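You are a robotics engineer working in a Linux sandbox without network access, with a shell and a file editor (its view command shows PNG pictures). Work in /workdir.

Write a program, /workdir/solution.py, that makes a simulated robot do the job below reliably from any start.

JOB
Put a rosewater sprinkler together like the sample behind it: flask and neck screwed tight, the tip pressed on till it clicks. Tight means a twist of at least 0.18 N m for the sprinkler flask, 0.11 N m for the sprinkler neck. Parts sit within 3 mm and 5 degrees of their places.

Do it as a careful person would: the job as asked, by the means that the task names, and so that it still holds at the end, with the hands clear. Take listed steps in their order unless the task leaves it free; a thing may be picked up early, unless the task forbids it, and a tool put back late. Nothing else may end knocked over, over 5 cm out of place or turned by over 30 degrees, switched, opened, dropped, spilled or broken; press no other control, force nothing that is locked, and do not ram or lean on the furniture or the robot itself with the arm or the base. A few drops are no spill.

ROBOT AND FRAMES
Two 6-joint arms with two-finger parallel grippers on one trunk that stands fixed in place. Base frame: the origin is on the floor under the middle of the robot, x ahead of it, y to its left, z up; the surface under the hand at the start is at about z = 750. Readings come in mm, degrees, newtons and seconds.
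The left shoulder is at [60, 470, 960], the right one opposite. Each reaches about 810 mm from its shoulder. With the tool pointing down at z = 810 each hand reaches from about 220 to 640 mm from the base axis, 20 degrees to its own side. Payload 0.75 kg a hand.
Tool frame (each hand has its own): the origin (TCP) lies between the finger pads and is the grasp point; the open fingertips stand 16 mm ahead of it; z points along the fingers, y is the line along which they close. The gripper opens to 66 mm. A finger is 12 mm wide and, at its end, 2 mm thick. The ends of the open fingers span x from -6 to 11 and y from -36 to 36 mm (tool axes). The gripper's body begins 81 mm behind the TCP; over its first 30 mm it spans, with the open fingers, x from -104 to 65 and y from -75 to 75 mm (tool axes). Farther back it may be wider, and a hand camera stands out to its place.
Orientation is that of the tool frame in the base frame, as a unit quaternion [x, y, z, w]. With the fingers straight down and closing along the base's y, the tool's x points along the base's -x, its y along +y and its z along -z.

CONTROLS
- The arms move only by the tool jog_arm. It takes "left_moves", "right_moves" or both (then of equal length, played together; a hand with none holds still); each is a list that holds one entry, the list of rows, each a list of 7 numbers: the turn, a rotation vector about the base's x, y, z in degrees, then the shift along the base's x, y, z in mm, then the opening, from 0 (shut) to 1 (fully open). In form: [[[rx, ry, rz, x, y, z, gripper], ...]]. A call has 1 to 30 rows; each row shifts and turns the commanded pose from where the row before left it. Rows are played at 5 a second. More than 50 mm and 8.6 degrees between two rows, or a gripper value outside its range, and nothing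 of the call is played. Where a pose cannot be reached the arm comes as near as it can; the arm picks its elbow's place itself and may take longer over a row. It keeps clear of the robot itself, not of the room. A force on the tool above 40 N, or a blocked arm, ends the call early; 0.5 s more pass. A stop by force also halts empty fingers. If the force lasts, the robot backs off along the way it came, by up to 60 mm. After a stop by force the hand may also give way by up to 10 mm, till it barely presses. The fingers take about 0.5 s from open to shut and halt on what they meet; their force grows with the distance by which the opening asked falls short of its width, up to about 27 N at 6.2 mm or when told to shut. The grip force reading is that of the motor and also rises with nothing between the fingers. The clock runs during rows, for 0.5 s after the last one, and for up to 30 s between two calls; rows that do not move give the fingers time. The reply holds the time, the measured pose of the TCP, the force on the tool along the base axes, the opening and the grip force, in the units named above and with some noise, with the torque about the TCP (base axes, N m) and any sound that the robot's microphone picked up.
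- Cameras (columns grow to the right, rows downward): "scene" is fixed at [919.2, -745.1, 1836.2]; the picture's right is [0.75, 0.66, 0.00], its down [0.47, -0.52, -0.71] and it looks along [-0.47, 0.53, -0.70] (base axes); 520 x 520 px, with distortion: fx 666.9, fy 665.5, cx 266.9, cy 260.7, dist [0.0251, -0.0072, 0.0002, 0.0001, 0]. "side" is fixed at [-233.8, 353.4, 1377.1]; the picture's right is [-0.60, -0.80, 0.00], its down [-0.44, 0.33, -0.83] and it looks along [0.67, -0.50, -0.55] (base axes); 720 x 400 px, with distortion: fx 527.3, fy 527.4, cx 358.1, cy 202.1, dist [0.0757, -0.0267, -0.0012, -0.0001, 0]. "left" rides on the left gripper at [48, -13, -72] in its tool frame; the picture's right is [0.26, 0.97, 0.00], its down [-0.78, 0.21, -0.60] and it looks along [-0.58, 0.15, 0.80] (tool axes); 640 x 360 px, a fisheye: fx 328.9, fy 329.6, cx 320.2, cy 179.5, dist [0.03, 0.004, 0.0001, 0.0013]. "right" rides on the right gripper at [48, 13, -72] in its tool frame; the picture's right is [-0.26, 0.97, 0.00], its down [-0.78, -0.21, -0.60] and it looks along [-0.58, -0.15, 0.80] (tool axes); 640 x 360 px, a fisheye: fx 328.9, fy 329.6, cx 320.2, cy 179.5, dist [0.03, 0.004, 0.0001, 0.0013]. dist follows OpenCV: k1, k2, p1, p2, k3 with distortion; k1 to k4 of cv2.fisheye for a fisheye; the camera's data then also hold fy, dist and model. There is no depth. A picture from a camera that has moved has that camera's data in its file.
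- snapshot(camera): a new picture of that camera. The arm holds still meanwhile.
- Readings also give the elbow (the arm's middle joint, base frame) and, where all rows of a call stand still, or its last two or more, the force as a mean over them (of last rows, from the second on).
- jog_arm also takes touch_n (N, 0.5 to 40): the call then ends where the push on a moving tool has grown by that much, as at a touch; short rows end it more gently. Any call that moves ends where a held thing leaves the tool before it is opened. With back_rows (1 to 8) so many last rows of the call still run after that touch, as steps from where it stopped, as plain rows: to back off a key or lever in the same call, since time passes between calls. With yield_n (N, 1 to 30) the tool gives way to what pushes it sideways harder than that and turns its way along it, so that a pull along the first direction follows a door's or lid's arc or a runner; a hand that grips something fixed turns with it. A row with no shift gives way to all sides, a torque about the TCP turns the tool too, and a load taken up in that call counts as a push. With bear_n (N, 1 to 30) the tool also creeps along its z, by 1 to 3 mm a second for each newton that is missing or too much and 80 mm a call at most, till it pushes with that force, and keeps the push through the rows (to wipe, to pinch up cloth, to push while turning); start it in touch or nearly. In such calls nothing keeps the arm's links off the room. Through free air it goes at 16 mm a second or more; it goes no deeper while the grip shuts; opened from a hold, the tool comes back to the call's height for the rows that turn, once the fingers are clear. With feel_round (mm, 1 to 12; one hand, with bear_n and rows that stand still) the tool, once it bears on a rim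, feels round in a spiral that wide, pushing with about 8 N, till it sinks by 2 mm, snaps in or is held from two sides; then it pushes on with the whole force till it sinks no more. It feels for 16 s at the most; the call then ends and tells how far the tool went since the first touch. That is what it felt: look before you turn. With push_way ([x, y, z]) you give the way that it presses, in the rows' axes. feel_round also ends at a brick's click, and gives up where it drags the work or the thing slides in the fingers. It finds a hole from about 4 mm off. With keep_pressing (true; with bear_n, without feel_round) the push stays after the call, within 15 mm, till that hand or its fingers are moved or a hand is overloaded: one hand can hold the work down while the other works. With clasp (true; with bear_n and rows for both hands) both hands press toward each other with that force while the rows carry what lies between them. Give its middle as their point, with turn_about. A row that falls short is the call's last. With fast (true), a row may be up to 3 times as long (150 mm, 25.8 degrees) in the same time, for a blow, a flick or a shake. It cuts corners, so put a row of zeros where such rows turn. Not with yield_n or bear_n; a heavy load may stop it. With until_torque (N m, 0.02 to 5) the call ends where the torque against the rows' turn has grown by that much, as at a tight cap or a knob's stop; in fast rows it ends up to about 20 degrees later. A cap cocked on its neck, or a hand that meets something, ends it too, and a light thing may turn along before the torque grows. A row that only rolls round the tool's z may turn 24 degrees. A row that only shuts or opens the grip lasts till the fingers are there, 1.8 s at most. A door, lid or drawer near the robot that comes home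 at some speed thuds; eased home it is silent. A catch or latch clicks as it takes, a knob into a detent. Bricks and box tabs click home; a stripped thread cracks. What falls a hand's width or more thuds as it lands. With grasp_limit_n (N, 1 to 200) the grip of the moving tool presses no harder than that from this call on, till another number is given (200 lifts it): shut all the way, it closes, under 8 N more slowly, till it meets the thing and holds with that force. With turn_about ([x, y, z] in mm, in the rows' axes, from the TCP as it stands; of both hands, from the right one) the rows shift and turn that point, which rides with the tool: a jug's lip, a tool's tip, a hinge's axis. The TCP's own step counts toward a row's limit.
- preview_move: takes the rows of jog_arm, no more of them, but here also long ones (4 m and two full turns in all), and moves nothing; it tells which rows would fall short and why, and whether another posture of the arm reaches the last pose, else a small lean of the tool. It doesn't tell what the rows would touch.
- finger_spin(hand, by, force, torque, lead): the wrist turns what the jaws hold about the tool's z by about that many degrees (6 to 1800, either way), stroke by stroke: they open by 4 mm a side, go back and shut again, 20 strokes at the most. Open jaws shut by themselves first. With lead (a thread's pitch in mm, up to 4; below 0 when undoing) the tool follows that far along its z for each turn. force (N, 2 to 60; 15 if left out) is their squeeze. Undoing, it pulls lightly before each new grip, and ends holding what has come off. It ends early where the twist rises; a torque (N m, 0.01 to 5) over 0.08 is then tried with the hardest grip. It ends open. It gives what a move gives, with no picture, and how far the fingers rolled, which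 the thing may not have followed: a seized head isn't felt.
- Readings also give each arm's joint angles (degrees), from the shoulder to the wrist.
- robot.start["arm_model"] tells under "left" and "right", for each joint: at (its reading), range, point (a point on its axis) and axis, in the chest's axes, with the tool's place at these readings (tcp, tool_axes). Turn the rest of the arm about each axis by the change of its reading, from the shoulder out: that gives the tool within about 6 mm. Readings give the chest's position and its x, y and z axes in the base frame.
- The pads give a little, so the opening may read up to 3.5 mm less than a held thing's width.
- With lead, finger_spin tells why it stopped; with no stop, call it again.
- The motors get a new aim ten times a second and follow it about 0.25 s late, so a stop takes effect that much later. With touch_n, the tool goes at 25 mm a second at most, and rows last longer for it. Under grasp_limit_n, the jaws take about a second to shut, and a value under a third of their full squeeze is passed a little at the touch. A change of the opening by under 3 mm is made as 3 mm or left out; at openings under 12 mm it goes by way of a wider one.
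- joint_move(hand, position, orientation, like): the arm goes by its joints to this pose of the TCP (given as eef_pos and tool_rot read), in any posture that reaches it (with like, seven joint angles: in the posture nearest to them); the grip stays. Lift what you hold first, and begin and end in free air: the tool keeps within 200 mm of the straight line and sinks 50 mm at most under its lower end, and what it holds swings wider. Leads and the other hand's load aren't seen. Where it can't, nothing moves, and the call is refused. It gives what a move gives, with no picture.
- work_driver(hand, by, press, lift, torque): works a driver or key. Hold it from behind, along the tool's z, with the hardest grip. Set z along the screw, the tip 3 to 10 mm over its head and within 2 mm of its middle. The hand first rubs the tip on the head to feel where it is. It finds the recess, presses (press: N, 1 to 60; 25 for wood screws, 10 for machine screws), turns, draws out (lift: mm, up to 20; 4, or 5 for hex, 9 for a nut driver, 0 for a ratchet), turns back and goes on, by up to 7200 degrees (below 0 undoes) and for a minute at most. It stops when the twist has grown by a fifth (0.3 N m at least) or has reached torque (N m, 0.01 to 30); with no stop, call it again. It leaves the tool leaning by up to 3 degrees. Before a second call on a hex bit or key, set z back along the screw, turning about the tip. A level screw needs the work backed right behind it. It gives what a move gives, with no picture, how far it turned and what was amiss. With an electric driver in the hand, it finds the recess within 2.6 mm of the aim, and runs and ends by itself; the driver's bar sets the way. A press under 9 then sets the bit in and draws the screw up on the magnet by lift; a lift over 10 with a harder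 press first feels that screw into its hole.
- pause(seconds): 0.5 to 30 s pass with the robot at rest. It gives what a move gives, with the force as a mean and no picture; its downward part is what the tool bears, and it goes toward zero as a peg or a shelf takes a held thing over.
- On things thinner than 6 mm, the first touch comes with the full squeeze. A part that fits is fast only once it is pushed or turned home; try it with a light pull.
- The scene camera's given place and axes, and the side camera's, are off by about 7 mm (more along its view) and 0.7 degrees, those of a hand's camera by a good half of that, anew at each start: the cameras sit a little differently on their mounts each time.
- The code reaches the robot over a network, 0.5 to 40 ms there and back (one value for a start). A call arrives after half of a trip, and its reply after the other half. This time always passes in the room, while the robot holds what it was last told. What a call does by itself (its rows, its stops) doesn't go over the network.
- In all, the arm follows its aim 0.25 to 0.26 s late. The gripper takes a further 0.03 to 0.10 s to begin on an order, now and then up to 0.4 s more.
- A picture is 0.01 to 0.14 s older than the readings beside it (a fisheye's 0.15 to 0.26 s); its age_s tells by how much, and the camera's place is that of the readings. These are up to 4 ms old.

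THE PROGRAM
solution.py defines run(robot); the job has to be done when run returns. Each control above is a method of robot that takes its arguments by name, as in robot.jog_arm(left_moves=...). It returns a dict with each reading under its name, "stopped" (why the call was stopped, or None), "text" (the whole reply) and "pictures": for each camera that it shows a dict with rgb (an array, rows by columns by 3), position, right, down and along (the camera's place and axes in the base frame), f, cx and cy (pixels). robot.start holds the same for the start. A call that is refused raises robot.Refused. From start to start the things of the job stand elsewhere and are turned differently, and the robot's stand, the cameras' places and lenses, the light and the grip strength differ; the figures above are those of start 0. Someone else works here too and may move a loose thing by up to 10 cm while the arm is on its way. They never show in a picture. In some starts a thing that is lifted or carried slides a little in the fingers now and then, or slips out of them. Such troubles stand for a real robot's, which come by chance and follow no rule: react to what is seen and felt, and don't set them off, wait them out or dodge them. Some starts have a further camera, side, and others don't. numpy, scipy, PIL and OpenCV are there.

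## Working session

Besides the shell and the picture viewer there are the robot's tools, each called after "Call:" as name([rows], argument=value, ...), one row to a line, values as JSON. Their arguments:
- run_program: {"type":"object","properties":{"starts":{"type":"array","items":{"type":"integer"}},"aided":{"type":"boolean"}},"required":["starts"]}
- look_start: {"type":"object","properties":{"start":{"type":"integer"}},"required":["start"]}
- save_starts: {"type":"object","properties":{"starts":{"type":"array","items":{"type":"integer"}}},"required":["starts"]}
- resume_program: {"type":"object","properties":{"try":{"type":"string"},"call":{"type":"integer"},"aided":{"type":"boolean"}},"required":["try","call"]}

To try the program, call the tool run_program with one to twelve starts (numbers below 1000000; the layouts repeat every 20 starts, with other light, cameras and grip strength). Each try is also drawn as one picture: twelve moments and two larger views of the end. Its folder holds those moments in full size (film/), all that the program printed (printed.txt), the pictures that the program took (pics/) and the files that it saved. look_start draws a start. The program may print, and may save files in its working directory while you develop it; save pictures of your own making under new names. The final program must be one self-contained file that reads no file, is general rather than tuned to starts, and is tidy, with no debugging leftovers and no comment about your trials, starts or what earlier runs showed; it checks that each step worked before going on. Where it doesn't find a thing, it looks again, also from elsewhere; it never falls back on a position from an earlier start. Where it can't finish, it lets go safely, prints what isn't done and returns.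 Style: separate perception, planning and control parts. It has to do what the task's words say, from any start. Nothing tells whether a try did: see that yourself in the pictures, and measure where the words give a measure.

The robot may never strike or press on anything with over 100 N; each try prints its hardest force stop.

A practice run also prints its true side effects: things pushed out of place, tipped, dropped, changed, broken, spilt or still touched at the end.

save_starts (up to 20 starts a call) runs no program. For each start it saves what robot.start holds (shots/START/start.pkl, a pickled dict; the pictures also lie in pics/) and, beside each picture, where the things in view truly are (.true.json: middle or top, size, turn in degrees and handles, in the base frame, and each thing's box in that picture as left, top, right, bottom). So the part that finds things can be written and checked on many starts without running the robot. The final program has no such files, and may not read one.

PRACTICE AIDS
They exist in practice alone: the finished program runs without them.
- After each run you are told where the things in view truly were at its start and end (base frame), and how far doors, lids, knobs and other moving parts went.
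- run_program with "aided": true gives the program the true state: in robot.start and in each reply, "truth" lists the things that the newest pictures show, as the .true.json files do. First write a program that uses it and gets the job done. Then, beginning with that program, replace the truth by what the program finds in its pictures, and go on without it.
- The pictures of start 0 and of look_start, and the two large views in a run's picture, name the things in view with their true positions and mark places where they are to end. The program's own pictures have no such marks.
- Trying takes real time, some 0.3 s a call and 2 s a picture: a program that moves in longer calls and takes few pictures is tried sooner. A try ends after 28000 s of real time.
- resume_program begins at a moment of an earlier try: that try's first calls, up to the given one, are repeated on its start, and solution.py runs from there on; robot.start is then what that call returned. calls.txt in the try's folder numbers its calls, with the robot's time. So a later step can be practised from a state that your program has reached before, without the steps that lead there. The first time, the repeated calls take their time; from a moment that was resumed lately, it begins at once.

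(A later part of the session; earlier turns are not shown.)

```bash
cd /workdir && cat src/d_planning.py
```

```text
# ======================================================================== planning

def tool_axes(heading, tilt=0.0, roll=0.0):
    """The tool pointing down, then leaning so that it points toward the heading, then rolled about its own z."""
    return turn(UP * heading) @ turn([0, -tilt, 0]) @ np.diag([-1.0, 1.0, -1.0]) @ turn(UP * roll)


def grasp_pose(grip, frame, axes):
    """The tool's pose, with these axes, for a grip on a part that has this frame."""
    return pose(outward(frame, grip.height * UP) - axes @ grip.seat, axes)


def holding_pose(hold, bottom, axes):
    """The tool's pose, with about these axes, in which a part held so stands upright with its bottom at a point."""
    axes = rotation_onto(axes @ hold[:3, 2], UP) @ axes
    return pose(bottom - axes @ hold[:3, 3], axes)


def backed_off(tool, distance):
    """A pose moved as nearly upward as it can be without its fingers moving across their gap."""
    return shifted(tool, distance * unit(UP - tool[2, 1] * tool[:3, 1]))


def footing(part, hold):
    """The frame (tool axes) of the ground on which a part, held so, can be set most upright without the gripper touching it."""
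    shape, axis = SHAPES[part], hold[:3, 2]
    for lean in np.arange(0, angle_between(axis, -UP) + 1, 2.0):
        level = pose(rotation=rotation_onto(UP, turn(unit(np.cross(axis, -UP)) * lean) @ axis))
        points = inward(level, outward(hold, shape.rings))
        ground = level @ pose([*points.mean((0, 1))[:2], points[..., 2].min()])
        level_fingers = abs(ground[1, 2]) < 0.25 and angle_between(ground[:3, 2], -UP) < 50
        if level_fingers and Gripper.lowest(Gripper.BODY, inverse(ground)) > Board.felt_z + 9:
            break
    return ground


def approach_gap(grip):
    return min(OPENING, grip.width + 24)


class Gripper:
    """Boxes (low corner, high corner) around a gripper, in its tool's axes."""
    BODY = np.array([[[30, -35, -111], [70, 35, -62]], [[-104, -75, -140], [65, 75, -81]],
                     [[-55, -55, -240], [55, 55, -140]]], float)
    FINGER = np.array([[[-7, 0, 0], [12, 9, 17]], [[-14, 0, -20], [16, 18, 0]],
                       [[-23, 0, -45], [22, 32, -20]], [[-32, 0, -81], [30, 42, -45]]], float)
    FINGERTIP = np.array([6.0, 0.0, 16.5])

    @classmethod
    def fingers(cls, gap):
        one = cls.FINGER + [0, gap / 2, 0]
        return np.concatenate([one, np.sort(one * [1, -1, 1], axis=1)])

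    @staticmethod
    def around(shape, hold):
        heights = np.linspace(0, shape.height, 4)
        rings = [outward(hold, [[x * r, y * r, z] for x, y in ((1, 0), (0, 1), (-1, 0), (0, -1)) for z in (a, b)])
                 for a, b in zip(heights, heights[1:]) for r in [max(map(shape.radius_at, np.linspace(a, b, 5)))]]
        return np.array([[ring.min(0), ring.max(0)] for ring in rings])

    @staticmethod
    def distance(boxes, tool, points):
        """From the nearest point to the nearest box; below zero by how deep it lies inside."""
        if not len(points):
            return np.inf
        beyond = np.abs(inward(tool, points)[:, None] - boxes.mean(1)) - (boxes[:, 1] - boxes[:, 0]) / 2
        return float((np.linalg.norm(np.maximum(beyond, 0), axis=2) + np.minimum(beyond.max(2), 0)).min())

    @staticmethod
    def lowest(boxes, tool):
        return float(tool[2, 3] + np.minimum(boxes[:, 0] * tool[2, :3], boxes[:, 1] * tool[2, :3]).sum(1).min())


Gripper.SKIN = np.vstack([low + np.array(list(product(np.linspace(0, 1, count), repeat=3))) * (high - low)
                          for boxes, count in ((Gripper.BODY, 5), (Gripper.fingers(OPENING), 3)) for low, high in boxes])


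class Room:
    """What a hand has to keep clear of: the known things, and whatever may stand around the work area."""
    FENCE_DISTANCE, FENCE_HEIGHT = 68.0, 215.0
    FENCE_WAYS = np.array([turn(UP * angle)[:2, 0] for angle in range(-100, 101, 10)]).T
    SAFE = 1.0

    def __init__(self, belief, area, hands):
        self.points = {name: outward(belief.pose(name), body.shape.skin)
                       for name, body in belief.bodies.items() if belief.carrier(name) in (None, *hands)}
        self.points.update({hand: outward(belief.pose(hand), Gripper.SKIN) for hand in hands})
        self.fence = (area @ self.FENCE_WAYS).max(0) + self.FENCE_DISTANCE if len(area) else np.inf

    def clearance(self, tool, gap, load=None, touching=()):
        """The fingers and their load may come close to the things that they are to touch; the rest may not."""
        front = Gripper.fingers(gap) if load is None else np.concatenate([Gripper.fingers(gap), load])
        others = [points for name, points in self.points.items() if name not in touching]
        return min((outward(tool, Gripper.SKIN)[:, ::2] - [TRUNK_FRONT, TRUNK_TOP]).max(1).min(),
                   Gripper.distance(Gripper.BODY, tool, np.vstack(list(self.points.values()))),
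                   Gripper.distance(front, tool, np.vstack(others)),
                   Gripper.lowest(Gripper.BODY, tool) - TABLE_Z - Board.felt_z,
                   np.inf if touching else Gripper.lowest(front, tool) - TABLE_Z - Board.felt_z)

    def risk(self, tool):
        """Zero for a gripper well within the fence around the work area or well over it; grows as it goes beyond."""
        points = outward(tool, Gripper.SKIN)
        beyond = np.minimum((points[:, :2] @ self.FENCE_WAYS - self.fence).max(1), TABLE_Z + self.FENCE_HEIGHT - points[:, 2])
        return max(0.0, beyond.max() + 15) / 12

    def greatest_risk(self, point):
        """The risk that may be run to work at a point: a little more than an upright gripper runs there."""
        return 3.0 + max(0.0, (point[:2] @ self.FENCE_WAYS - self.fence).max() + 75) / 12


class Planner:
    """Chooses places, grips, views and ways. Poses are true ones; postures are joint angles as they will read."""
    UPRIGHT_REACH = 548.0
    EASY_ELBOW = 58.0
    TILTS = (0, 12, *(side * tilt for tilt in (20, 28, 36, 44, 52, 62, 75, 90, 105, 120, 135, 150, 165) for side in (1, -1)))
    LEAST_CLEARANCE = 6.0
    OVERVIEWS = ((400, 150, 0, 30), (420, 0, 10, 30), (380, 290, 0, 15), (540, 120, 20, 20), (300, 60, 0, 30))
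    CLOSE_VIEWS = ((320, 15, 35), (290, 0, -35), (260, 25, 0))
    NEAR_VIEWS = ((15, (70, 40)), (15, (0, 20, -20)), (15, (-70, -40)), (-15, (0, 60, -60)))

    def __init__(self, belief):
        self.belief = belief
        self.area, self.table_edge = np.zeros((0, 2)), np.inf

    def mark_area(self):
        """The table is sure to be there between the places where the boards and the foot have stood."""
        belief = self.belief
        rim = [belief.position("foot")[:2] + SHAPES["foot"].radius * turn(UP * a)[:2, 0] for a in range(0, 360, 30)]
        corners = [outward(belief.pose(name), np.c_[SHAPES[name].corners, np.zeros(4)])[:, :2] for name in BOARDS]
        self.area = cv2.convexHull(np.vstack([self.area, rim, *corners]).astype(np.float32))[:, 0]

    def room(self, *hands):
        """The room as it stands, with these hands in it."""
        return Room(self.belief, self.area, hands)

    def heading(self, hand, point):
        return bearing(point - self.belief.chains[hand].shoulder)

    def reach(self, hand, point):
        return np.linalg.norm((point - self.belief.chains[hand].shoulder)[..., :2], axis=-1)

    def nearer_hand(self, point):
        return min(HANDS, key=lambda hand: self.reach(hand, point))

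    # ---------------------------------------------------------------- postures

    def _guess(self, hand, goal):
        """A rough posture for a pose: the arm turned toward the wrist, and the wrist turned as the pose has it."""
        chain = self.belief.chains[hand]
        joints = np.array([self.heading(hand, goal[:3, 3] - 200 * goal[:3, 2]), 25, 75, 0, 0, 0.0])
        straight = chain.forward(joints)[:3, :3]
        first, bend, last = Rotation.from_matrix(straight.T @ goal[:3, :3]).as_euler("ZYZ", degrees=True)
        return joints + [0, 0, 0, -first, bend, -last]

    def posture(self, hand, goal, seed=None, spare=1.0):
        """The posture for a pose, or None where the arm would be stretched, at a limit or near a singular place."""
        chain = self.belief.chains[hand]
        joints = chain.solve(goal, self._guess(hand, goal) if seed is None else seed)
        if joints is None:
            return None
        joints = joints - self.belief.joint_error(hand, joints - self.belief.joint_error(hand, joints))
        low = np.maximum(chain.limits[:, 0] + 3, [-175, -175, 24 + 14 * spare, -165, 8 + 12 * spare, -175])
        high = np.minimum(chain.limits[:, 1] - 3, [175, 175, 175, 165, 175, 175])
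        return joints if (joints > low).all() and (joints < high).all() else None

    def pose_at(self, hand, joints):
        return self.belief.chains[hand].forward(joints + self.belief.joint_error(hand, joints))

    def line(self, hand, joints, goal, step):
        """Postures along the straight way from a posture to a pose, or None."""
        start = self.pose_at(hand, joints)
        change = difference(goal, start)
        count = int(max(np.linalg.norm(change[3:]) / step, np.linalg.norm(change[:3]) / 5)) + 1
        path = [joints]
        for share in np.arange(1, count + 1) / count:
            between = pose(start[:3, 3] + share * change[3:], turn(share * change[:3]) @ start[:3, :3])
            path.append(self.posture(hand, between, path[-1], spare=0.0))
            if path[-1] is None:
                return None
        return path[1:]

    def above(self, hand, tool, height):
        """The pose at a height straight over another, leaning outward as far as it takes to reach there."""
        across = turn(UP * self.heading(hand, tool[:3, 3]))[:, 1]
        for lean in range(0, 41, 5):
            top = pose([*tool[:2, 3], height], turn(-lean * across) @ tool[:3, :3])
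            if self.posture(hand, top, spare=0.7) is not None:
                break
        return top

    def _raised(self, hand, joints, height):
        tool = self.pose_at(hand, joints)
        return [] if tool[2, 3] > height - 5 else self.line(hand, joints, self.above(hand, tool, height), 22)

    def route(self, hand, goal, gap, load=None):
        """Postures that lead up, across (in a swing, or else straight) and down to a pose, just high enough to stay clear."""
        start, end, room = self.belief.joints[hand], self.posture(hand, goal, spare=0.5), self.room(OTHER[hand])
        if end is None:
            return None
        heights = [self.pose_at(hand, joints)[2, 3] for joints in (start, end)]
        for swing, height in product((True, False), np.arange(min(heights), 1140, 20)):
            up, down = self._raised(hand, start, height), self._raised(hand, end, height)
            if up is None or down is None:
                continue
            first, last = ([start, *up][-1], [end, *down][-1])
            count = int(np.abs((last - first) * [1, 1, 1, 0.7, 0.7, 0.4]).sum() / 4) + 3
            across = np.linspace(first, last, count)[1:] if swing else self.line(hand, first, self.pose_at(hand, last), 25)
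            if across is None:
                continue
            tools = [self.pose_at(hand, joints) for joints in (first, *across)]
            risks = np.array([room.risk(tool) for tool in tools])
            valley = np.maximum(np.minimum.accumulate(risks), np.minimum.accumulate(risks[::-1])[::-1])
            if (risks <= np.maximum(valley + 0.1, room.SAFE)).all() and min(room.clearance(tool, gap, load) for tool in tools) > 14:
                return [*up, *across, *[end, *down][-2::-1]]
        return None

    # ---------------------------------------------------------------- grips

    def _strain(self, hand, tool, rise, room, gap, touching):
        """The cost of working at a pose and of coming straight down to it from so much higher; endless if it can't be."""
        risk = room.risk(tool)
        joints = self.posture(hand, tool) if risk < room.greatest_risk(tool[:3, 3]) else None
        if joints is None or self.posture(hand, backed_off(tool, rise), joints) is None:
            return np.inf
        clearance = min(room.clearance(backed_off(tool, share * rise), gap, None, touching) for share in (0, 0.5, 1))
        if clearance < self.LEAST_CLEARANCE:
            return np.inf
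        return (max(0.0, 18 - clearance) / 5 + risk + max(0.0, self.EASY_ELBOW - joints[2]) / 12
                + abs(joints[3]) / 60 + abs(joints[5]) / 120 + 3 * abs(tool[2, 1]))

    @staticmethod
    def _best_axes(heading, tilt, judge):
        """The cost and the axes of the cheapest of the tool's poses that a judge makes of axes all around a heading, or None."""
        best = None
        for offset in sorted(range(-160, 181, 20), key=abs):
            if best and best[0] < abs(offset) / 150:
                break
            cost, tool = judge(tool_axes(heading + offset, tilt))
            if cost < (best[0] if best else np.inf):
                best = cost, tool[:3, :3]
        return best

    def grasp(self, grip, part, axes):
        """The tool's pose for a grip on a part, raised till the fingertips just touch level ground, or clear a board's edge."""
        tool = grasp_pose(grip, self.belief.pose(part), axes)
        tips = outward(tool, list(product((-5, 9), np.outer((-0.5, 0.5), (grip.width, approach_gap(grip) + 6)).ravel(), (16.5,))))
        ground = self.belief.ground(tips)
        margin = 1.0 if np.ptp(ground) else -0.5
        return shifted(tool, max(0.0, (ground + margin - tips[:, 2]).max()) * UP)

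    def taking(self, hand, part, axis, tilt, room):
        """Cost and axes of the best way for a hand to take a part with this tilt against an axis, or None."""
        frame, grip = self.belief.pose(part), PARTS[part].carry
        lean = rotation_onto(UP, axis)
        touching = (*self.belief.stack(part), self.belief.bodies[part].parent or part)

        def judge(axes):
            tool = self.grasp(grip, part, lean @ axes)
            level = abs(tool[2, 1]) < 0.65 and angle_between(tool[:3, 2], -UP) < 46
            deep = tool[2, 3] < grasp_pose(grip, frame, lean @ axes)[2, 3] + 6
            return self._strain(hand, tool, 30, room, approach_gap(grip), touching) if level and deep else np.inf, tool

        heading = bearing(axis) if angle_between(axis, UP) > 10 else self.heading(hand, frame[:3, 3])
        return self._best_axes(heading, tilt, judge)

    def putting(self, hand, part, hold, bottom, room, again=False):
        """Cost and axes of the best way to set a part, held so, down at a point, or None.

        A part that is to be turned over again has to be taken from the opposite side, so room for that counts as well.
        """
        rise = 25 if part == "foot" else SHAPES[PARTS[part].base].height - PARTS[part].loose + 12
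        manner = rise, room, approach_gap(PARTS[part].carry), (part, *self.belief.stack("foot"))

        def judge(axes):
            tool = holding_pose(hold, bottom, axes)
            cost = self._strain(hand, tool, *manner)
            if again and cost < np.inf:
                opposite = holding_pose(hold, bottom, turn(180 * UP) @ axes)
                cost += min(6.0, *(self._strain(taker, opposite, *manner) for taker in HANDS))
            return cost, tool

        return self._best_axes(self.heading(hand, bottom), np.arctan2(-hold[0, 2], -hold[2, 2]) / DEG, judge)

    def grip(self, part, bottom=None):
        """Cost, hand and axes of the best way to take a part and, if a point is given, to put it down there; or None.

        The fingers close across the part's axis. Just to be moved, the tip may also be taken like a ball.
        """
        best = self._grip_across(part, self.belief.pose(part)[:3, 2], bottom)
        return self._grip_across(part, UP, None) if best is None and bottom is None and part == "tip" else best

    def _grip_across(self, part, axis, bottom):
        belief, room, best, lean = self.belief, self.room(), None, angle_between(axis, UP)
        for tilt, hand in product(self.TILTS, HANDS):
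            cost = abs(tilt) / (7 if bottom is None else 20) + (0.7 if tilt and PARTS[part].thread else 0.0)
            if (best and best[0] < cost) or abs(abs(tilt) - lean) > 46 or belief.held(hand):
                continue
            if bottom is not None and (abs(tilt) > 90 or self.reach(hand, bottom) > 595 + 205 * np.sin(abs(tilt) * DEG)):
                continue
            taking = self.taking(hand, part, axis, tilt, room)
            if taking and bottom is not None:
                hold = inverse(grasp_pose(PARTS[part].carry, np.eye(4), tool_axes(0, tilt)))
                putting = self.putting(hand, part, hold, bottom, room)
                taking = putting and (taking[0] + putting[0], taking[1])
            if taking and (best is None or cost + taking[0] < best[0]):
                best = cost + taking[0], hand, taking[1]
        return best

    # ---------------------------------------------------------------- places

    def driver(self, point):
        """The hand that can best stand upright over a point to screw there, or None."""
        hand = self.nearer_hand(point)
        return hand if self.reach(hand, point) < self.UPRIGHT_REACH + 12 else None

    def _stray_distance(self, spots):
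        """How far some spots are from the nearest stray part."""
        distance = np.full(spots.shape[:-1], np.inf)
        for name, share in product(self.belief.strays(), (0.15, 0.5, 0.85)):
            point = outward(self.belief.pose(name), share * SHAPES[name].height * UP)
            distance = np.minimum(distance, np.linalg.norm((spots - point)[..., :2], axis=-1) - SHAPES[name].radius)
        return distance

    def _leeway(self, spots):
        """How far a foot at these spots is from the boards and from stray parts."""
        gaps = [np.maximum(np.abs(inward(self.belief.pose(name), spots)[..., :2]) - SHAPES[name].half, 0) for name in BOARDS]
        return np.minimum(np.linalg.norm(gaps, axis=-1).min(0), self._stray_distance(spots)) - SHAPES["foot"].radius

    def _slide_lengths(self, start, spots):
        """The lengths of the foot's straight ways to some spots; endless where something is in the way."""
        leeway = self._leeway(np.linspace(start, spots, 16))
        return np.where(leeway.min(0) >= min(8.0, leeway[0, 0] - 0.5), np.linalg.norm(spots - start, axis=1), np.inf)

    def _table_spots(self, step):
        """The foot's place and a grid of spots, and how far each lies within the known part of the table."""
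        low, high = np.minimum(self.area.min(0), [self.table_edge + 10, np.inf]), self.area.max(0)
        table = cv2.convexHull(np.float32([*self.area, low, [low[0], high[1]]]))
        spots = np.vstack([self.belief.position("foot"), spots_between(low, high, step)])
        return spots, np.array([cv2.pointPolygonTest(table, (float(x), float(y)), True) for x, y, _ in spots])

    def spare_place(self, hand, part):
        """A free spot of the table, and the tool's axes, for setting a held part down as upright as may be; or None."""
        belief, room, best = self.belief, self.room(), (np.inf, None)
        hold = belief.relative(part, hand)
        ground = footing(part, hold)
        spots, inside = self._table_spots(15.0)
        free = self._leeway(spots) + SHAPES["foot"].radius - approach_gap(PARTS[part].carry) / 2
        cost = (np.linalg.norm(spots - belief.position(part), axis=1) / 300
                + np.maximum(50 - inside, 0) / 12 + np.maximum(25 - free, 0) / 5)
        for name in set(belief.bodies) - {*BOARDS, part}:
            distance = np.linalg.norm((spots - belief.position(name))[:, :2], axis=1)
            cost += np.maximum((165 if name == "sample" else 120) - distance, 0) / 12
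        cost[(inside < 10) | (free < 8) | (self.reach(hand, spots) > 700)] = np.inf
        for index in np.argsort(cost)[:100]:
            if cost[index] + 1 >= best[0]:
                break
            putting = self.putting(hand, part, ground, spots[index], room, again=angle_between(hold[:3, 2], ground[:3, 2]) > 10)
            if putting and cost[index] + putting[0] < best[0]:
                best = cost[index] + putting[0], (spots[index], putting[1])
        return best[1]

    def slide(self):
        """The foot's way, as two points, to the best free spot where a hand can screw; None if there is no such spot."""
        belief, start = self.belief, self.belief.position("foot")
        spots, inside = self._table_spots(6.0)
        free, reaches = self._leeway(spots), [self.reach(hand, spots) for hand in HANDS]
        near, far = np.min(reaches, axis=0), np.max(reaches, axis=0)
        cost = (np.maximum(near - 515, 0) / 20 + np.maximum(far - 600, 0) / 50 + np.maximum(25 - free, 0) / 10
                + np.maximum(45 - inside, 0) / 12 + np.maximum(125 - self._stray_distance(spots), 0) / 12)
        cost[1:] += 1.0
        for name in set(belief.bodies) - {*BOARDS, *belief.stack("foot")}:
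            distance = np.linalg.norm((spots - belief.position(name))[:, :2], axis=1)
            cost += np.where(distance < (165 if name == "sample" else 55), np.inf, np.maximum(125 - distance, 0) / 40)
        fits = (near < self.UPRIGHT_REACH) & (far < 700) & (inside > 20) & (free > 10) & np.isfinite(cost)
        if not fits.any():
            return None
        bends = np.vstack([start, spots[(inside > 0) & (free > 8) & (free < 30)][::7]])
        lengths = self._slide_lengths(start, bends)[:, None] + [self._slide_lengths(bend, spots[fits]) for bend in bends]
        lengths[1:] += 30
        total = cost[fits] + lengths / 300
        bend, site = np.unravel_index(total.argmin(), total.shape)
        return [bends[bend], spots[fits][site]] if np.isfinite(total.min()) else None

    # ---------------------------------------------------------------- views

    def view(self, hand, point, distance, tilt=0.0, offset=0.0, sight=22.0):
        """The tool's pose from which its camera has a point so many degrees off the way that the fingers point."""
        axes = tool_axes(self.heading(hand, point) + offset, tilt)
        line = axes @ [-np.sin(sight * DEG), 0, np.cos(sight * DEG)]
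        return pose(point - distance * line - axes @ self.belief.mounts[hand][:3, 3], axes)

    def _free(self, hand, views, room):
        """Those of some poses that a hand can get to and that are well clear of everything."""
        return (tool for tool in views if room.risk(tool) <= room.SAFE and room.clearance(tool, OPENING) > 35
                and self.posture(hand, tool) is not None and self.route(hand, tool, OPENING))

    def overviews(self, hand):
        """Poses high over the table from which a hand sees its side of it, the most telling ones first."""
        side = 1 if hand == "left" else -1
        views = [self.view(hand, np.array([x, y * side, TABLE_Z]), 400, tilt, offset * side)
                 for x, y, tilt, offset in self.OVERVIEWS]
        return list(self._free(hand, views, self.room(OTHER[hand])))

    def close_views(self, hand, point):
        """Poses from which a hand sees the things around a point from unlike sides."""
        room, views = self.room(OTHER[hand]), []
        for distance, tilt, offset in self.CLOSE_VIEWS:
            tools = (self.view(hand, point, distance + more, tilt, offset) for more in range(0, 101, 25))
            views += islice(self._free(hand, tools, room), 1)
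        return views

    def near_views(self, hand, part):
        """Poses from which a hand sees one part from unlike sides, each as near as there is room for."""
        room, views, height = self.room(OTHER[hand]), [], SHAPES[part].height
        middle = outward(self.belief.pose(part), height / 2 * UP)
        for tilt, offsets in self.NEAR_VIEWS:
            tools = (self.view(hand, middle, distance, tilt, offset)
                     for distance in np.arange(120 + height, 360, 18) for offset in offsets)
            views += islice(self._free(hand, tools, room), 1)
        return views

    def lookout(self, hand, point):
        """A pose from which a hand watches the other one work at a point, across that one's own view; or None."""
        worker, views = self.belief.pose(OTHER[hand]), []
        for distance, tilt, offset in product((220, 260, 300, 340), (34, 26, 18, 10), range(-45, 46, 15)):
            tool = self.view(hand, point, distance, tilt, offset, sight=36.0)
            alike = abs(unit(tool[:2, 0]) @ unit(worker[:2, 0]))
            hidden = behind_trunk(outward(tool, self.belief.mounts[hand][:3, 3]), self.belief.position("foot") + 10 * UP)
            views.append((distance / 80 - tilt / 16 + abs(offset) / 90 + 2 * alike ** 2 + 0.7 * hidden, tool))
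        return next(self._free(hand, (tool for _, tool in sorted(views, key=lambda view: view[0])), self.room(OTHER[hand])), None)
```

```bash
cd /workdir && cat src/a_geometry.py
```

```text
"""Puts a rosewater sprinkler together: foot, bead, flask, collar, neck, tip.

Perception (Picture, Belief, Eyes) fits the things' outlines to the hands' pictures, and so also learns how far the soft
arms truly lie from their readings. Planning (Room, Planner) chooses places, grips, views and ways. Control (Arm,
Assembler) carries out the steps, checks each one and starts afresh from a new survey when one has not worked.

Lengths are in mm, angles in degrees, poses are 4 x 4 matrices in the base frame.
"""
from collections import Counter, namedtuple
from copy import copy
from itertools import islice, product

import cv2
import numpy as np
from scipy.spatial.transform import Rotation

HANDS = ("left", "right")
OTHER = {"left": "right", "right": "left"}
TABLE_Z = 750.0
TRUNK_FRONT, TRUNK_TOP = 180.0, 842.0
OPENING = 66.0
UP = np.array([0.0, 0.0, 1.0])
DEG = np.pi / 180


# ======================================================================== geometry

def turn(vector):
    """Rotation matrix of a rotation vector in degrees."""
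    return cv2.Rodrigues(np.asarray(vector, float) * DEG)[0]


def turn_vector(rotation):
    return Rotation.from_matrix(rotation).as_rotvec() / DEG


def pose(position=(0, 0, 0), rotation=np.eye(3)):
    result = np.eye(4)
    result[:3, :3], result[:3, 3] = rotation, position
    return result


def inverse(frame):
    return pose(-frame[:3, 3] @ frame[:3, :3], frame[:3, :3].T)


def outward(frame, points):
    """Points given in a frame, in the axes that the frame itself is given in."""
    return np.asarray(points, float) @ frame[:3, :3].T + frame[:3, 3]


def inward(frame, points):
    return (np.asarray(points, float) - frame[:3, 3]) @ frame[:3, :3]


def shifted(frame, shift):
    return pose(frame[:3, 3] + shift, frame[:3, :3])


def difference(goal, frame):
    """The turn and the shift that take a frame to a goal."""
    return np.r_[turn_vector(goal[:3, :3] @ frame[:3, :3].T), goal[:3, 3] - frame[:3, 3]]


def unit(vectors):
    return vectors / (np.linalg.norm(vectors, axis=-1, keepdims=True) + 1e-12)


def angle_between(a, b):
    return np.arctan2(np.linalg.norm(np.cross(a, b)), np.dot(a, b)) / DEG


def rotation_onto(a, b):
    """The shortest rotation that takes direction a to direction b."""
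    return turn(unit(np.cross(a, b)) * angle_between(a, b))


def bearing(vector):
    return np.arctan2(vector[1], vector[0]) / DEG


def ramp(values, low, high):
    return np.clip((values - low) / (high - low), 0, 1)


def behind_trunk(eye, points):
    """Which points of the work area the robot's trunk, a wide platform, hides from an eye."""
    share = (TRUNK_FRONT - eye[0]) / np.maximum(points[..., 0] - eye[0], 1e-6)
    return (share > 0) & (eye[2] + share * (points[..., 2] - eye[2]) < TRUNK_TOP + 3)


class Lens:
    """A pinhole camera with distortion, or a fisheye."""

    def __init__(self, data):
        self.focal = np.array([data["f"], data.get("fy", data["f"])], float)
        self.centre = np.array([data["cx"], data["cy"]], float)
        self.k = np.array(data.get("dist", [0] * 5), float)
        self.fisheye = data.get("model") == "fisheye"
        self.size = np.array(data["rgb"].shape[1::-1])

    def project(self, points):
        k = self.k
        if self.fisheye:
            radius = np.hypot(points[..., 0], points[..., 1]) + 1e-12
            angle = np.arctan2(radius, points[..., 2])
            a2 = angle * angle
            scale = angle * (1 + a2 * (k[0] + a2 * (k[1] + a2 * (k[2] + a2 * k[3])))) / radius
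            return points[..., :2] * scale[..., None] * self.focal + self.centre
        depth = np.maximum(points[..., 2], 1e-6)
        x, y = points[..., 0] / depth, points[..., 1] / depth
        r2 = np.minimum(x * x + y * y, 2.0)
        scale = 1 + r2 * (k[0] + r2 * (k[1] + r2 * k[4]))
        plane = np.stack([x * scale + 2 * k[2] * x * y + k[3] * (r2 + 2 * x * x),
                          y * scale + k[2] * (r2 + 2 * y * y) + 2 * k[3] * x * y], -1)
        return plane * self.focal + self.centre

    def covers(self, pixels, margin=5):
        return ((pixels > margin) & (pixels < self.size - 1 - margin)).all(-1)


class Chain:
    """Kinematics of one arm. Twists are columns: the turn, then the shift of the origin.

    Joint angles are counted alike for both arms: the first about the vertical, the two rolls against the tool's z.
    """
    MOVING = [0, 1, 3, 4, 5, 6]

    def __init__(self, start, hand):
        model = start["arm_model"][hand]
        chest = pose(start["chest position"], np.array(start["chest axes"], float).T)
        tool_axes = Rotation.from_matrix(np.array(model["tool_axes"], float).T).as_matrix()
        self.tool = chest @ pose(model["tcp"], tool_axes)
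        axes = unit(np.array(model["axis"], float)[self.MOVING] @ chest[:3, :3].T)
        self.points = outward(chest, np.array(model["point"])[self.MOVING])
        self.signs = np.sign([axes[0] @ UP, 1, 1, axes[3] @ (self.points[2] - self.points[4]), 1, -axes[5] @ self.tool[:3, 2]])
        self.axes = axes * self.signs[:, None]
        self.limits = np.sort(np.array(model["range"], float)[self.MOVING] * self.signs[:, None])
        self.zero = self.from_reading(model["at"])
        self.shoulder = self.points[1]

    def from_reading(self, angles):
        return np.array(angles, float)[self.MOVING] * self.signs

    def to_reading(self, joints):
        return np.insert(joints * self.signs, 2, 0.0).tolist()

    def links(self, joints):
        """How far each link has moved from the model's posture."""
        frames, frame = [], np.eye(4)
        for point, axis, angle in zip(self.points, self.axes, joints - self.zero):
            rotation = turn(axis * angle)
            frame = frame @ pose(point - rotation @ point, rotation)
            frames.append(frame)
        return np.array(frames)

    def forward(self, joints):
        return self.links(joints)[-1] @ self.tool

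    def forward_twists(self, joints):
        frames = self.links(joints)
        axes = np.einsum("nij,nj->ni", frames[:, :3, :3], self.axes) * DEG
        points = np.einsum("nij,nj->ni", frames[:, :3, :3], self.points) + frames[:, :3, 3]
        return frames[-1] @ self.tool, np.vstack([axes.T, np.cross(points, axes).T])

    def forward_rates(self, joints):
        """The tool's pose, and its turn and the shift of its point for a degree of each joint."""
        tool, twists = self.forward_twists(joints)
        return tool, np.vstack([twists[:3] / DEG, twists[3:] + np.cross(twists[:3].T, tool[:3, 3]).T])

    def solve(self, goal, seed):
        """Joint angles near the seed that give the pose, or None."""
        joints = np.array(seed, float)
        for _ in range(40):
            tool, rates = self.forward_rates(joints)
            error = difference(goal, tool)
            if np.abs(error).max() < 1e-3:
                return joints
            step = np.linalg.solve(rates.T @ rates + 1e-4 * np.eye(6), rates.T @ error)
            joints += step * min(1.0, 20 / np.abs(step).max())
        return None

    def refine(self, joints, read):
        """The joint angles that agree best with the rounded readings of both the joints and the tool's pose."""
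        tool, rates = self.forward_rates(joints)
        weights = np.array([0.5, 0.5, 0.5, 0.4, 0.4, 0.4])
        return joints + np.linalg.solve(np.eye(6) + rates.T * weights @ rates, rates.T * weights @ difference(read, tool))


# ======================================================================== shapes

FELT, WOOD, BRASS, COPPER, ENAMEL, RUBBER = range(6)
LIMB, CREASE = 0, 1


def circle(radius, step, start=0.0):
    """Outward directions and tangents about a step apart on a level circle, from a start in radians."""
    count = max(8, int(2 * np.pi * radius / step))
    angles = start + (np.arange(count) + 0.5) / count * 2 * np.pi
    cos, sin, zero = np.cos(angles), np.sin(angles), np.zeros(count)
    return np.c_[cos, sin, zero], np.c_[-sin, cos, zero]


class Edges:
    """Sampled edges: points, tangents, directions out of the material, kind, material, weight."""

    def __init__(self):
        self.pieces = []

    def add(self, points, tangents, normals, kind, material, weight=1.0):
        count = len(points)
        self.pieces.append((points, np.broadcast_to(tangents, (count, 3)), np.broadcast_to(normals, (count, 3)),
                            np.broadcast_to(kind, count), np.full(count, material), np.full(count, weight)))

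    def arrays(self):
        return [np.concatenate(column) for column in zip(*self.pieces)]


class Lathe:
    """A solid of revolution; its profile (radius, height) runs from the bottom to the top.

    A bore is the radius of a hole right through it, a socket that of a hole in its bottom alone.
    """

    def __init__(self, material, profile, bore=None, socket=None):
        self.material, self.bore, self.socket = material, bore, socket
        self.profile = np.array(profile, float)
        self.radius, self.height = self.profile.max(0)
        heights = np.linspace(0, self.height, int(self.height / 9) + 2)
        self.skin = np.vstack([circle(r, 12)[0] * r + z * UP for z in heights for r in [self.radius_at(z)]])
        self.rings = np.array([circle(16.0, 2 * np.pi)[0] * r + z * UP for r, z in self.profile])
        self.heart = circle(1.0, 1.0)[0] * self.radius / 2 + self.profile[self.profile[:, 0].argmax(), 1] * UP

    def radius_at(self, height):
        return float(np.interp(height, self.profile[:, 1], self.profile[:, 0]))

    def edges(self, eye, step):
        corners = np.vstack([[0, 0], self.profile, [0, self.height]])
        spans = np.diff(corners, axis=0)
        lengths = np.linalg.norm(spans, axis=1)
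        faces = np.c_[spans[:, 1], -spans[:, 0]] / lengths[:, None]
        toward = np.arctan2(eye[1], eye[0])
        swing = faces[:, 0] * (np.hypot(eye[0], eye[1]) + 1e-6)
        level = faces[:, 1] * (eye[2] - corners[:-1, 1]) - faces[:, 0] * corners[:-1, 0]
        edges = Edges()
        for i in np.flatnonzero(np.abs(level) < np.abs(swing)):
            count = max(1, round(lengths[i] / step))
            along = corners[i] + ((np.arange(count) + 0.5) / count)[:, None] * spans[i]
            for side in (1, -1):
                angle = toward + side * np.arccos(-level[i] / swing[i])
                plane = np.array([[np.cos(angle), np.sin(angle), 0], UP])
                edges.add(along @ plane, spans[i] @ plane / lengths[i], faces[i] @ plane, LIMB, self.material)
        for i in range(1, len(corners) - 1):
            bend = np.arctan2(spans[i - 1, 0] * spans[i, 1] - spans[i - 1, 1] * spans[i, 0], spans[i - 1] @ spans[i])
            if bend <= 0:
                continue
            radial, tangent = circle(corners[i, 0], step, toward)
            facing = radial[:, 0] * np.cos(toward) + radial[:, 1] * np.sin(toward)
            below, above = (swing[j] * facing + level[j] > 0 for j in (i - 1, i))
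            crease = below & above
            keep = (below != above) | (crease & (bend > 1.0))
            normal = np.where(crease[:, None], [1.0, 0.0], faces[i - 1] + faces[i])
            edges.add((corners[i, 0] * radial + corners[i, 1] * UP)[keep], tangent[keep],
                      (normal[:, :1] * radial + normal[:, 1:] * UP)[keep], crease[keep].astype(int), self.material)
        for hole, height, facing in ((self.bore, self.height, eye[2] > self.height), (self.socket, 0.0, eye[2] < 0)):
            if hole and facing:
                radial, tangent = circle(hole, step, toward)
                edges.add(hole * radial + height * UP, tangent, -radial, CREASE, self.material)
        return edges.arrays()

    def hides(self, eye, points, grow):
        """Which of the points lie behind this solid, grown by so much, as seen from the eye."""
        rays = eye - points
        reach = np.linalg.norm(rays, axis=1, keepdims=True)
        rays = rays / reach
        rising = np.diff(self.profile[:, 1]) > 0.05
        (r0, z0), (r1, z1) = self.profile[:-1][rising].T, self.profile[1:][rising].T
        dz = np.where(np.abs(rays[:, 2:]) < 1e-6, 1e-6, rays[:, 2:])
        enter, leave = (z0 + 0.02 - points[:, 2:]) / dz, (z1 - 0.02 - points[:, 2:]) / dz
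        near, far = np.maximum(np.minimum(enter, leave), 0.6), np.minimum(np.maximum(enter, leave), reach)
        slope = (r1 - r0) / (z1 - z0)
        radius, growth = r0 + grow + slope * (points[:, 2:] - z0), slope * dz
        a = (rays[:, :2] ** 2).sum(1, keepdims=True) - growth ** 2
        b = (points[:, :2] * rays[:, :2]).sum(1, keepdims=True) - radius * growth
        c = (points[:, :2] ** 2).sum(1, keepdims=True) - radius ** 2
        deepest = np.clip(-b / np.maximum(a, 1e-9), near, far)
        inside = np.min([a * t * t + 2 * b * t + c for t in (near, far, deepest)], axis=0) < 0
        return ((near < far) & inside).any(1)


class Board:
    """A wooden tray lined with felt; pegs maps each part to its place along the tray and its height."""
    material, height, rim, felt_z = FELT, 10.5, 5.64, 11.4

    def __init__(self, length, pegs):
        self.half, self.pegs = np.array([length / 2, 44.9]), pegs
        self.radius = np.linalg.norm(self.half)
        self.corners = np.array([[1, -1], [1, 1], [-1, 1], [-1, -1.0]]) * self.half
        self.skin = np.array([[along, 0, 29.0] for along, _ in pegs.values()])
        self.heart = np.array([turn(UP * angle) @ [28, 0, self.felt_z] for angle in range(0, 360, 45)])

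    def edges(self, eye, step):
        corners = np.array([[1, -1], [1, 1], [-1, 1], [-1, -1], [1, -1.0]])
        edges = Edges()
        for a, b in zip(corners[:-1], corners[1:]):
            normal = (a + b) / 2
            facing = eye[:2] @ normal > self.half @ np.abs(normal)
            lines = [(self.half - self.rim, self.felt_z, LIMB, FELT, 1.0),
                     (self.half, self.height, CREASE if facing else LIMB, WOOD, 1.0)]
            if facing:
                lines.append((self.half, 0.0, LIMB, WOOD, 0.3))
            for half, height, kind, material, weight in lines:
                count = max(3, int(np.linalg.norm((b - a) * half) / step / 2))
                along = (np.arange(count) + 0.5) / count * 0.94 + 0.03
                edges.add(np.c_[(a + along[:, None] * (b - a)) * half, np.full(count, height)],
                          np.r_[(b - a) / 2, 0], np.r_[normal, 0], kind, material, weight)
        return edges.arrays()

    def hides(self, eye, points, grow):
        rays = eye - points
        rays = np.where(np.abs(rays) < 1e-9, 1e-9, rays)
        low = (np.r_[0.3 - self.half, 0] - points) / rays
        high = (np.r_[self.half - 0.3, self.height - 0.3] - points) / rays
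        return np.maximum(np.minimum(low, high).max(1), 0) < np.minimum(np.maximum(low, high).min(1), 1)


class Fingers:
    """The edges of both fingers that their hand's camera sees against the room."""
    CORNERS = np.array([[-1.14, 0.02, 15.38], [8.65, 0.56, 16.86], [-22.86, 6.09, -45.0], [15.82, 17.56, -20.0]])
    LINES = ((0, 1, 0.15, 0.85), (0, 2, 0.04, 1.0), (1, 3, 0.04, 1.0))
    SMALLEST_GAP = 33.0

    def __init__(self, gap):
        self.gap = gap

    def edges(self, eye, step):
        edges = Edges()
        for side in (1, -1):
            corners = (self.CORNERS + [0, self.gap / 2, 0]) * [1, side, 1]
            for a, b, first, last in self.LINES:
                span = corners[b] - corners[a]
                along = np.linspace(first, last, max(2, int(np.linalg.norm(span) / step / 1.5)))
                normal = unit(np.cross(span, corners[a] - eye))
                normal *= np.sign(normal @ (corners[a] - corners.mean(0)))
                edges.add(corners[a] + along[:, None] * span, unit(span), normal, LIMB, RUBBER)
        return edges.arrays()

    def hides(self, eye, points):
        rays, hidden = unit(points - eye), np.zeros(len(points), bool)
        for side in (1, -1):
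            corners = (self.CORNERS + [0, self.gap / 2, 0]) * [1, side, 1]
            behind = np.maximum(points[:, 1] * side, eye[1] * side) > self.gap / 2
            for a, b, _, _ in self.LINES:
                normal = unit(np.cross(corners[b] - corners[a], corners[a] - eye))
                behind &= rays @ normal * np.sign(normal @ (corners[a] - corners.mean(0))) < 0.012
            hidden |= behind
        return hidden


SHAPES = {
    "foot": Lathe(BRASS, [(35.5, 0), (36.6, 1.8), (36.6, 5), (35.4, 7.9), (25.6, 12.7), (15.9, 18.1), (11, 24.1),
                          (9.5, 28.6), (8.9, 34.8), (12.1, 41.6), (12.1, 42.2), (3.8, 42.2), (3.8, 65.1), (3.1, 67)]),
    "bead": Lathe(COPPER, [(9.6, 0), (15, 5.6), (15.1, 6.9), (14.4, 9.6), (9.5, 14.1)], bore=4.7),
    "flask": Lathe(BRASS, [(10.8, 0), (10.8, 4.5), (17.7, 9.2), (25.1, 17.5), (27.1, 22), (29.1, 35.1), (27.7, 44.4),
                           (24.9, 52.5), (16.2, 62.8), (11.7, 67.3), (12.9, 72.5), (4.6, 72.5), (4.6, 90), (4.1, 92)]),
    "collar": Lathe(ENAMEL, [(11.1, 0), (19.1, 3.3), (20.3, 5.7), (20.1, 7.9), (11.4, 11)], bore=5.7),
    "neck": Lathe(BRASS, [(11.2, 0), (12.1, 5.9), (10.8, 14.1), (7.8, 21.6), (7.4, 40.1), (5.9, 82.5), (8, 87),
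                          (8, 90), (4, 90), (4, 97.6), (3.1, 99.1)]),
    "tip": Lathe(BRASS, [(8.1, 0), (8.1, 4.2), (13, 11.2), (14.1, 16.7), (12.9, 22.6), (7.9, 26.8), (3.3, 28)], socket=4.1),
    "small board": Board(170.0, {"collar": (-45, 20), "flask": (45, 12)}),
    "long board": Board(180.0, {"neck": (-60, 12), "bead": (0, 20), "tip": (60, 12)}),
}
BOARDS = ("small board", "long board")
STANDING = (*BOARDS, "sample", "foot")
TIP_HOLES = np.vstack([circle(radius, 0.6)[0] * radius + height * UP
                       for radius, height in ((10.8, 24.4), (7.1, 27.0), (2.15, 28.0), (0.0, 28.0))])

# A grip is a height over a part's bottom, the part's width there, and where between the fingers (tool axes) that height is to lie.
# A part has room to slide where it lies deep in the fingers; the tip lies less deep, as pressing drives it inward.
Grip = namedtuple("Grip", "height width seat", defaults=((0.0, 0.0, 9.5),))
# For a screwed part: the grip to turn it, the twist to reach (N m), and the push (N) that keeps the foot from turning along.
Thread = namedtuple("Thread", "grip twist push")
# How much too high, and how far askew, a part may rest when it has been put on.
Play = namedtuple("Play", "height lean")
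SLIDING, SCREWED, PRESSED = Play(5.0, 20.0), Play(1.5, 4.0), Play(1.5, 6.5)
# What a part goes onto, the height of its bottom over that of its base when merely put on and when home, the grip to carry it.
Part = namedtuple("Part", "base loose home carry play thread", defaults=(None, None))
PARTS = {
    "foot": Part(None, 0.0, 0.0, Grip(39.0, 24.2)),
    "bead": Part("foot", 42.2, 42.2, Grip(6.5, 30.2, (2.0, 0.0, 9.2)), SLIDING),
    "flask": Part("foot", 59.9, 56.3, Grip(35.0, 58.2, (0.0, 0.0, 3.5)), SCREWED, Thread(Grip(35.0, 58.2), 0.18, 7.0)),
    "collar": Part("flask", 72.5, 72.5, Grip(6.5, 40.6, (2.0, 0.0, 8.3)), SLIDING),
    "neck": Part("flask", 87.6, 83.5, Grip(33.0, 15.5), SCREWED, Thread(Grip(11.0, 24.2), 0.11, 2.0)),
    "tip": Part("neck", 96.5, 90.0, Grip(16.7, 28.2, (2.0, 0.0, 10.0)), PRESSED),
}


def whole_sprinkler():
    """The shape of all parts put together."""
    bottoms, profile = {None: 0.0}, []
    for name, part in PARTS.items():
        bottoms[name] = bottoms[part.base] + part.home
        own = SHAPES[name].profile + [0, bottoms[name]]
        profile = [point for point in profile if point[1] <= own[0, 1] + 0.01 and point[0] > 5] + list(own)
    return Lathe(BRASS, profile)


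SHAPES["sample"] = whole_sprinkler()


class Setback(Exception):
    """A step did not work out; it may be tried again after a new look at things."""
```

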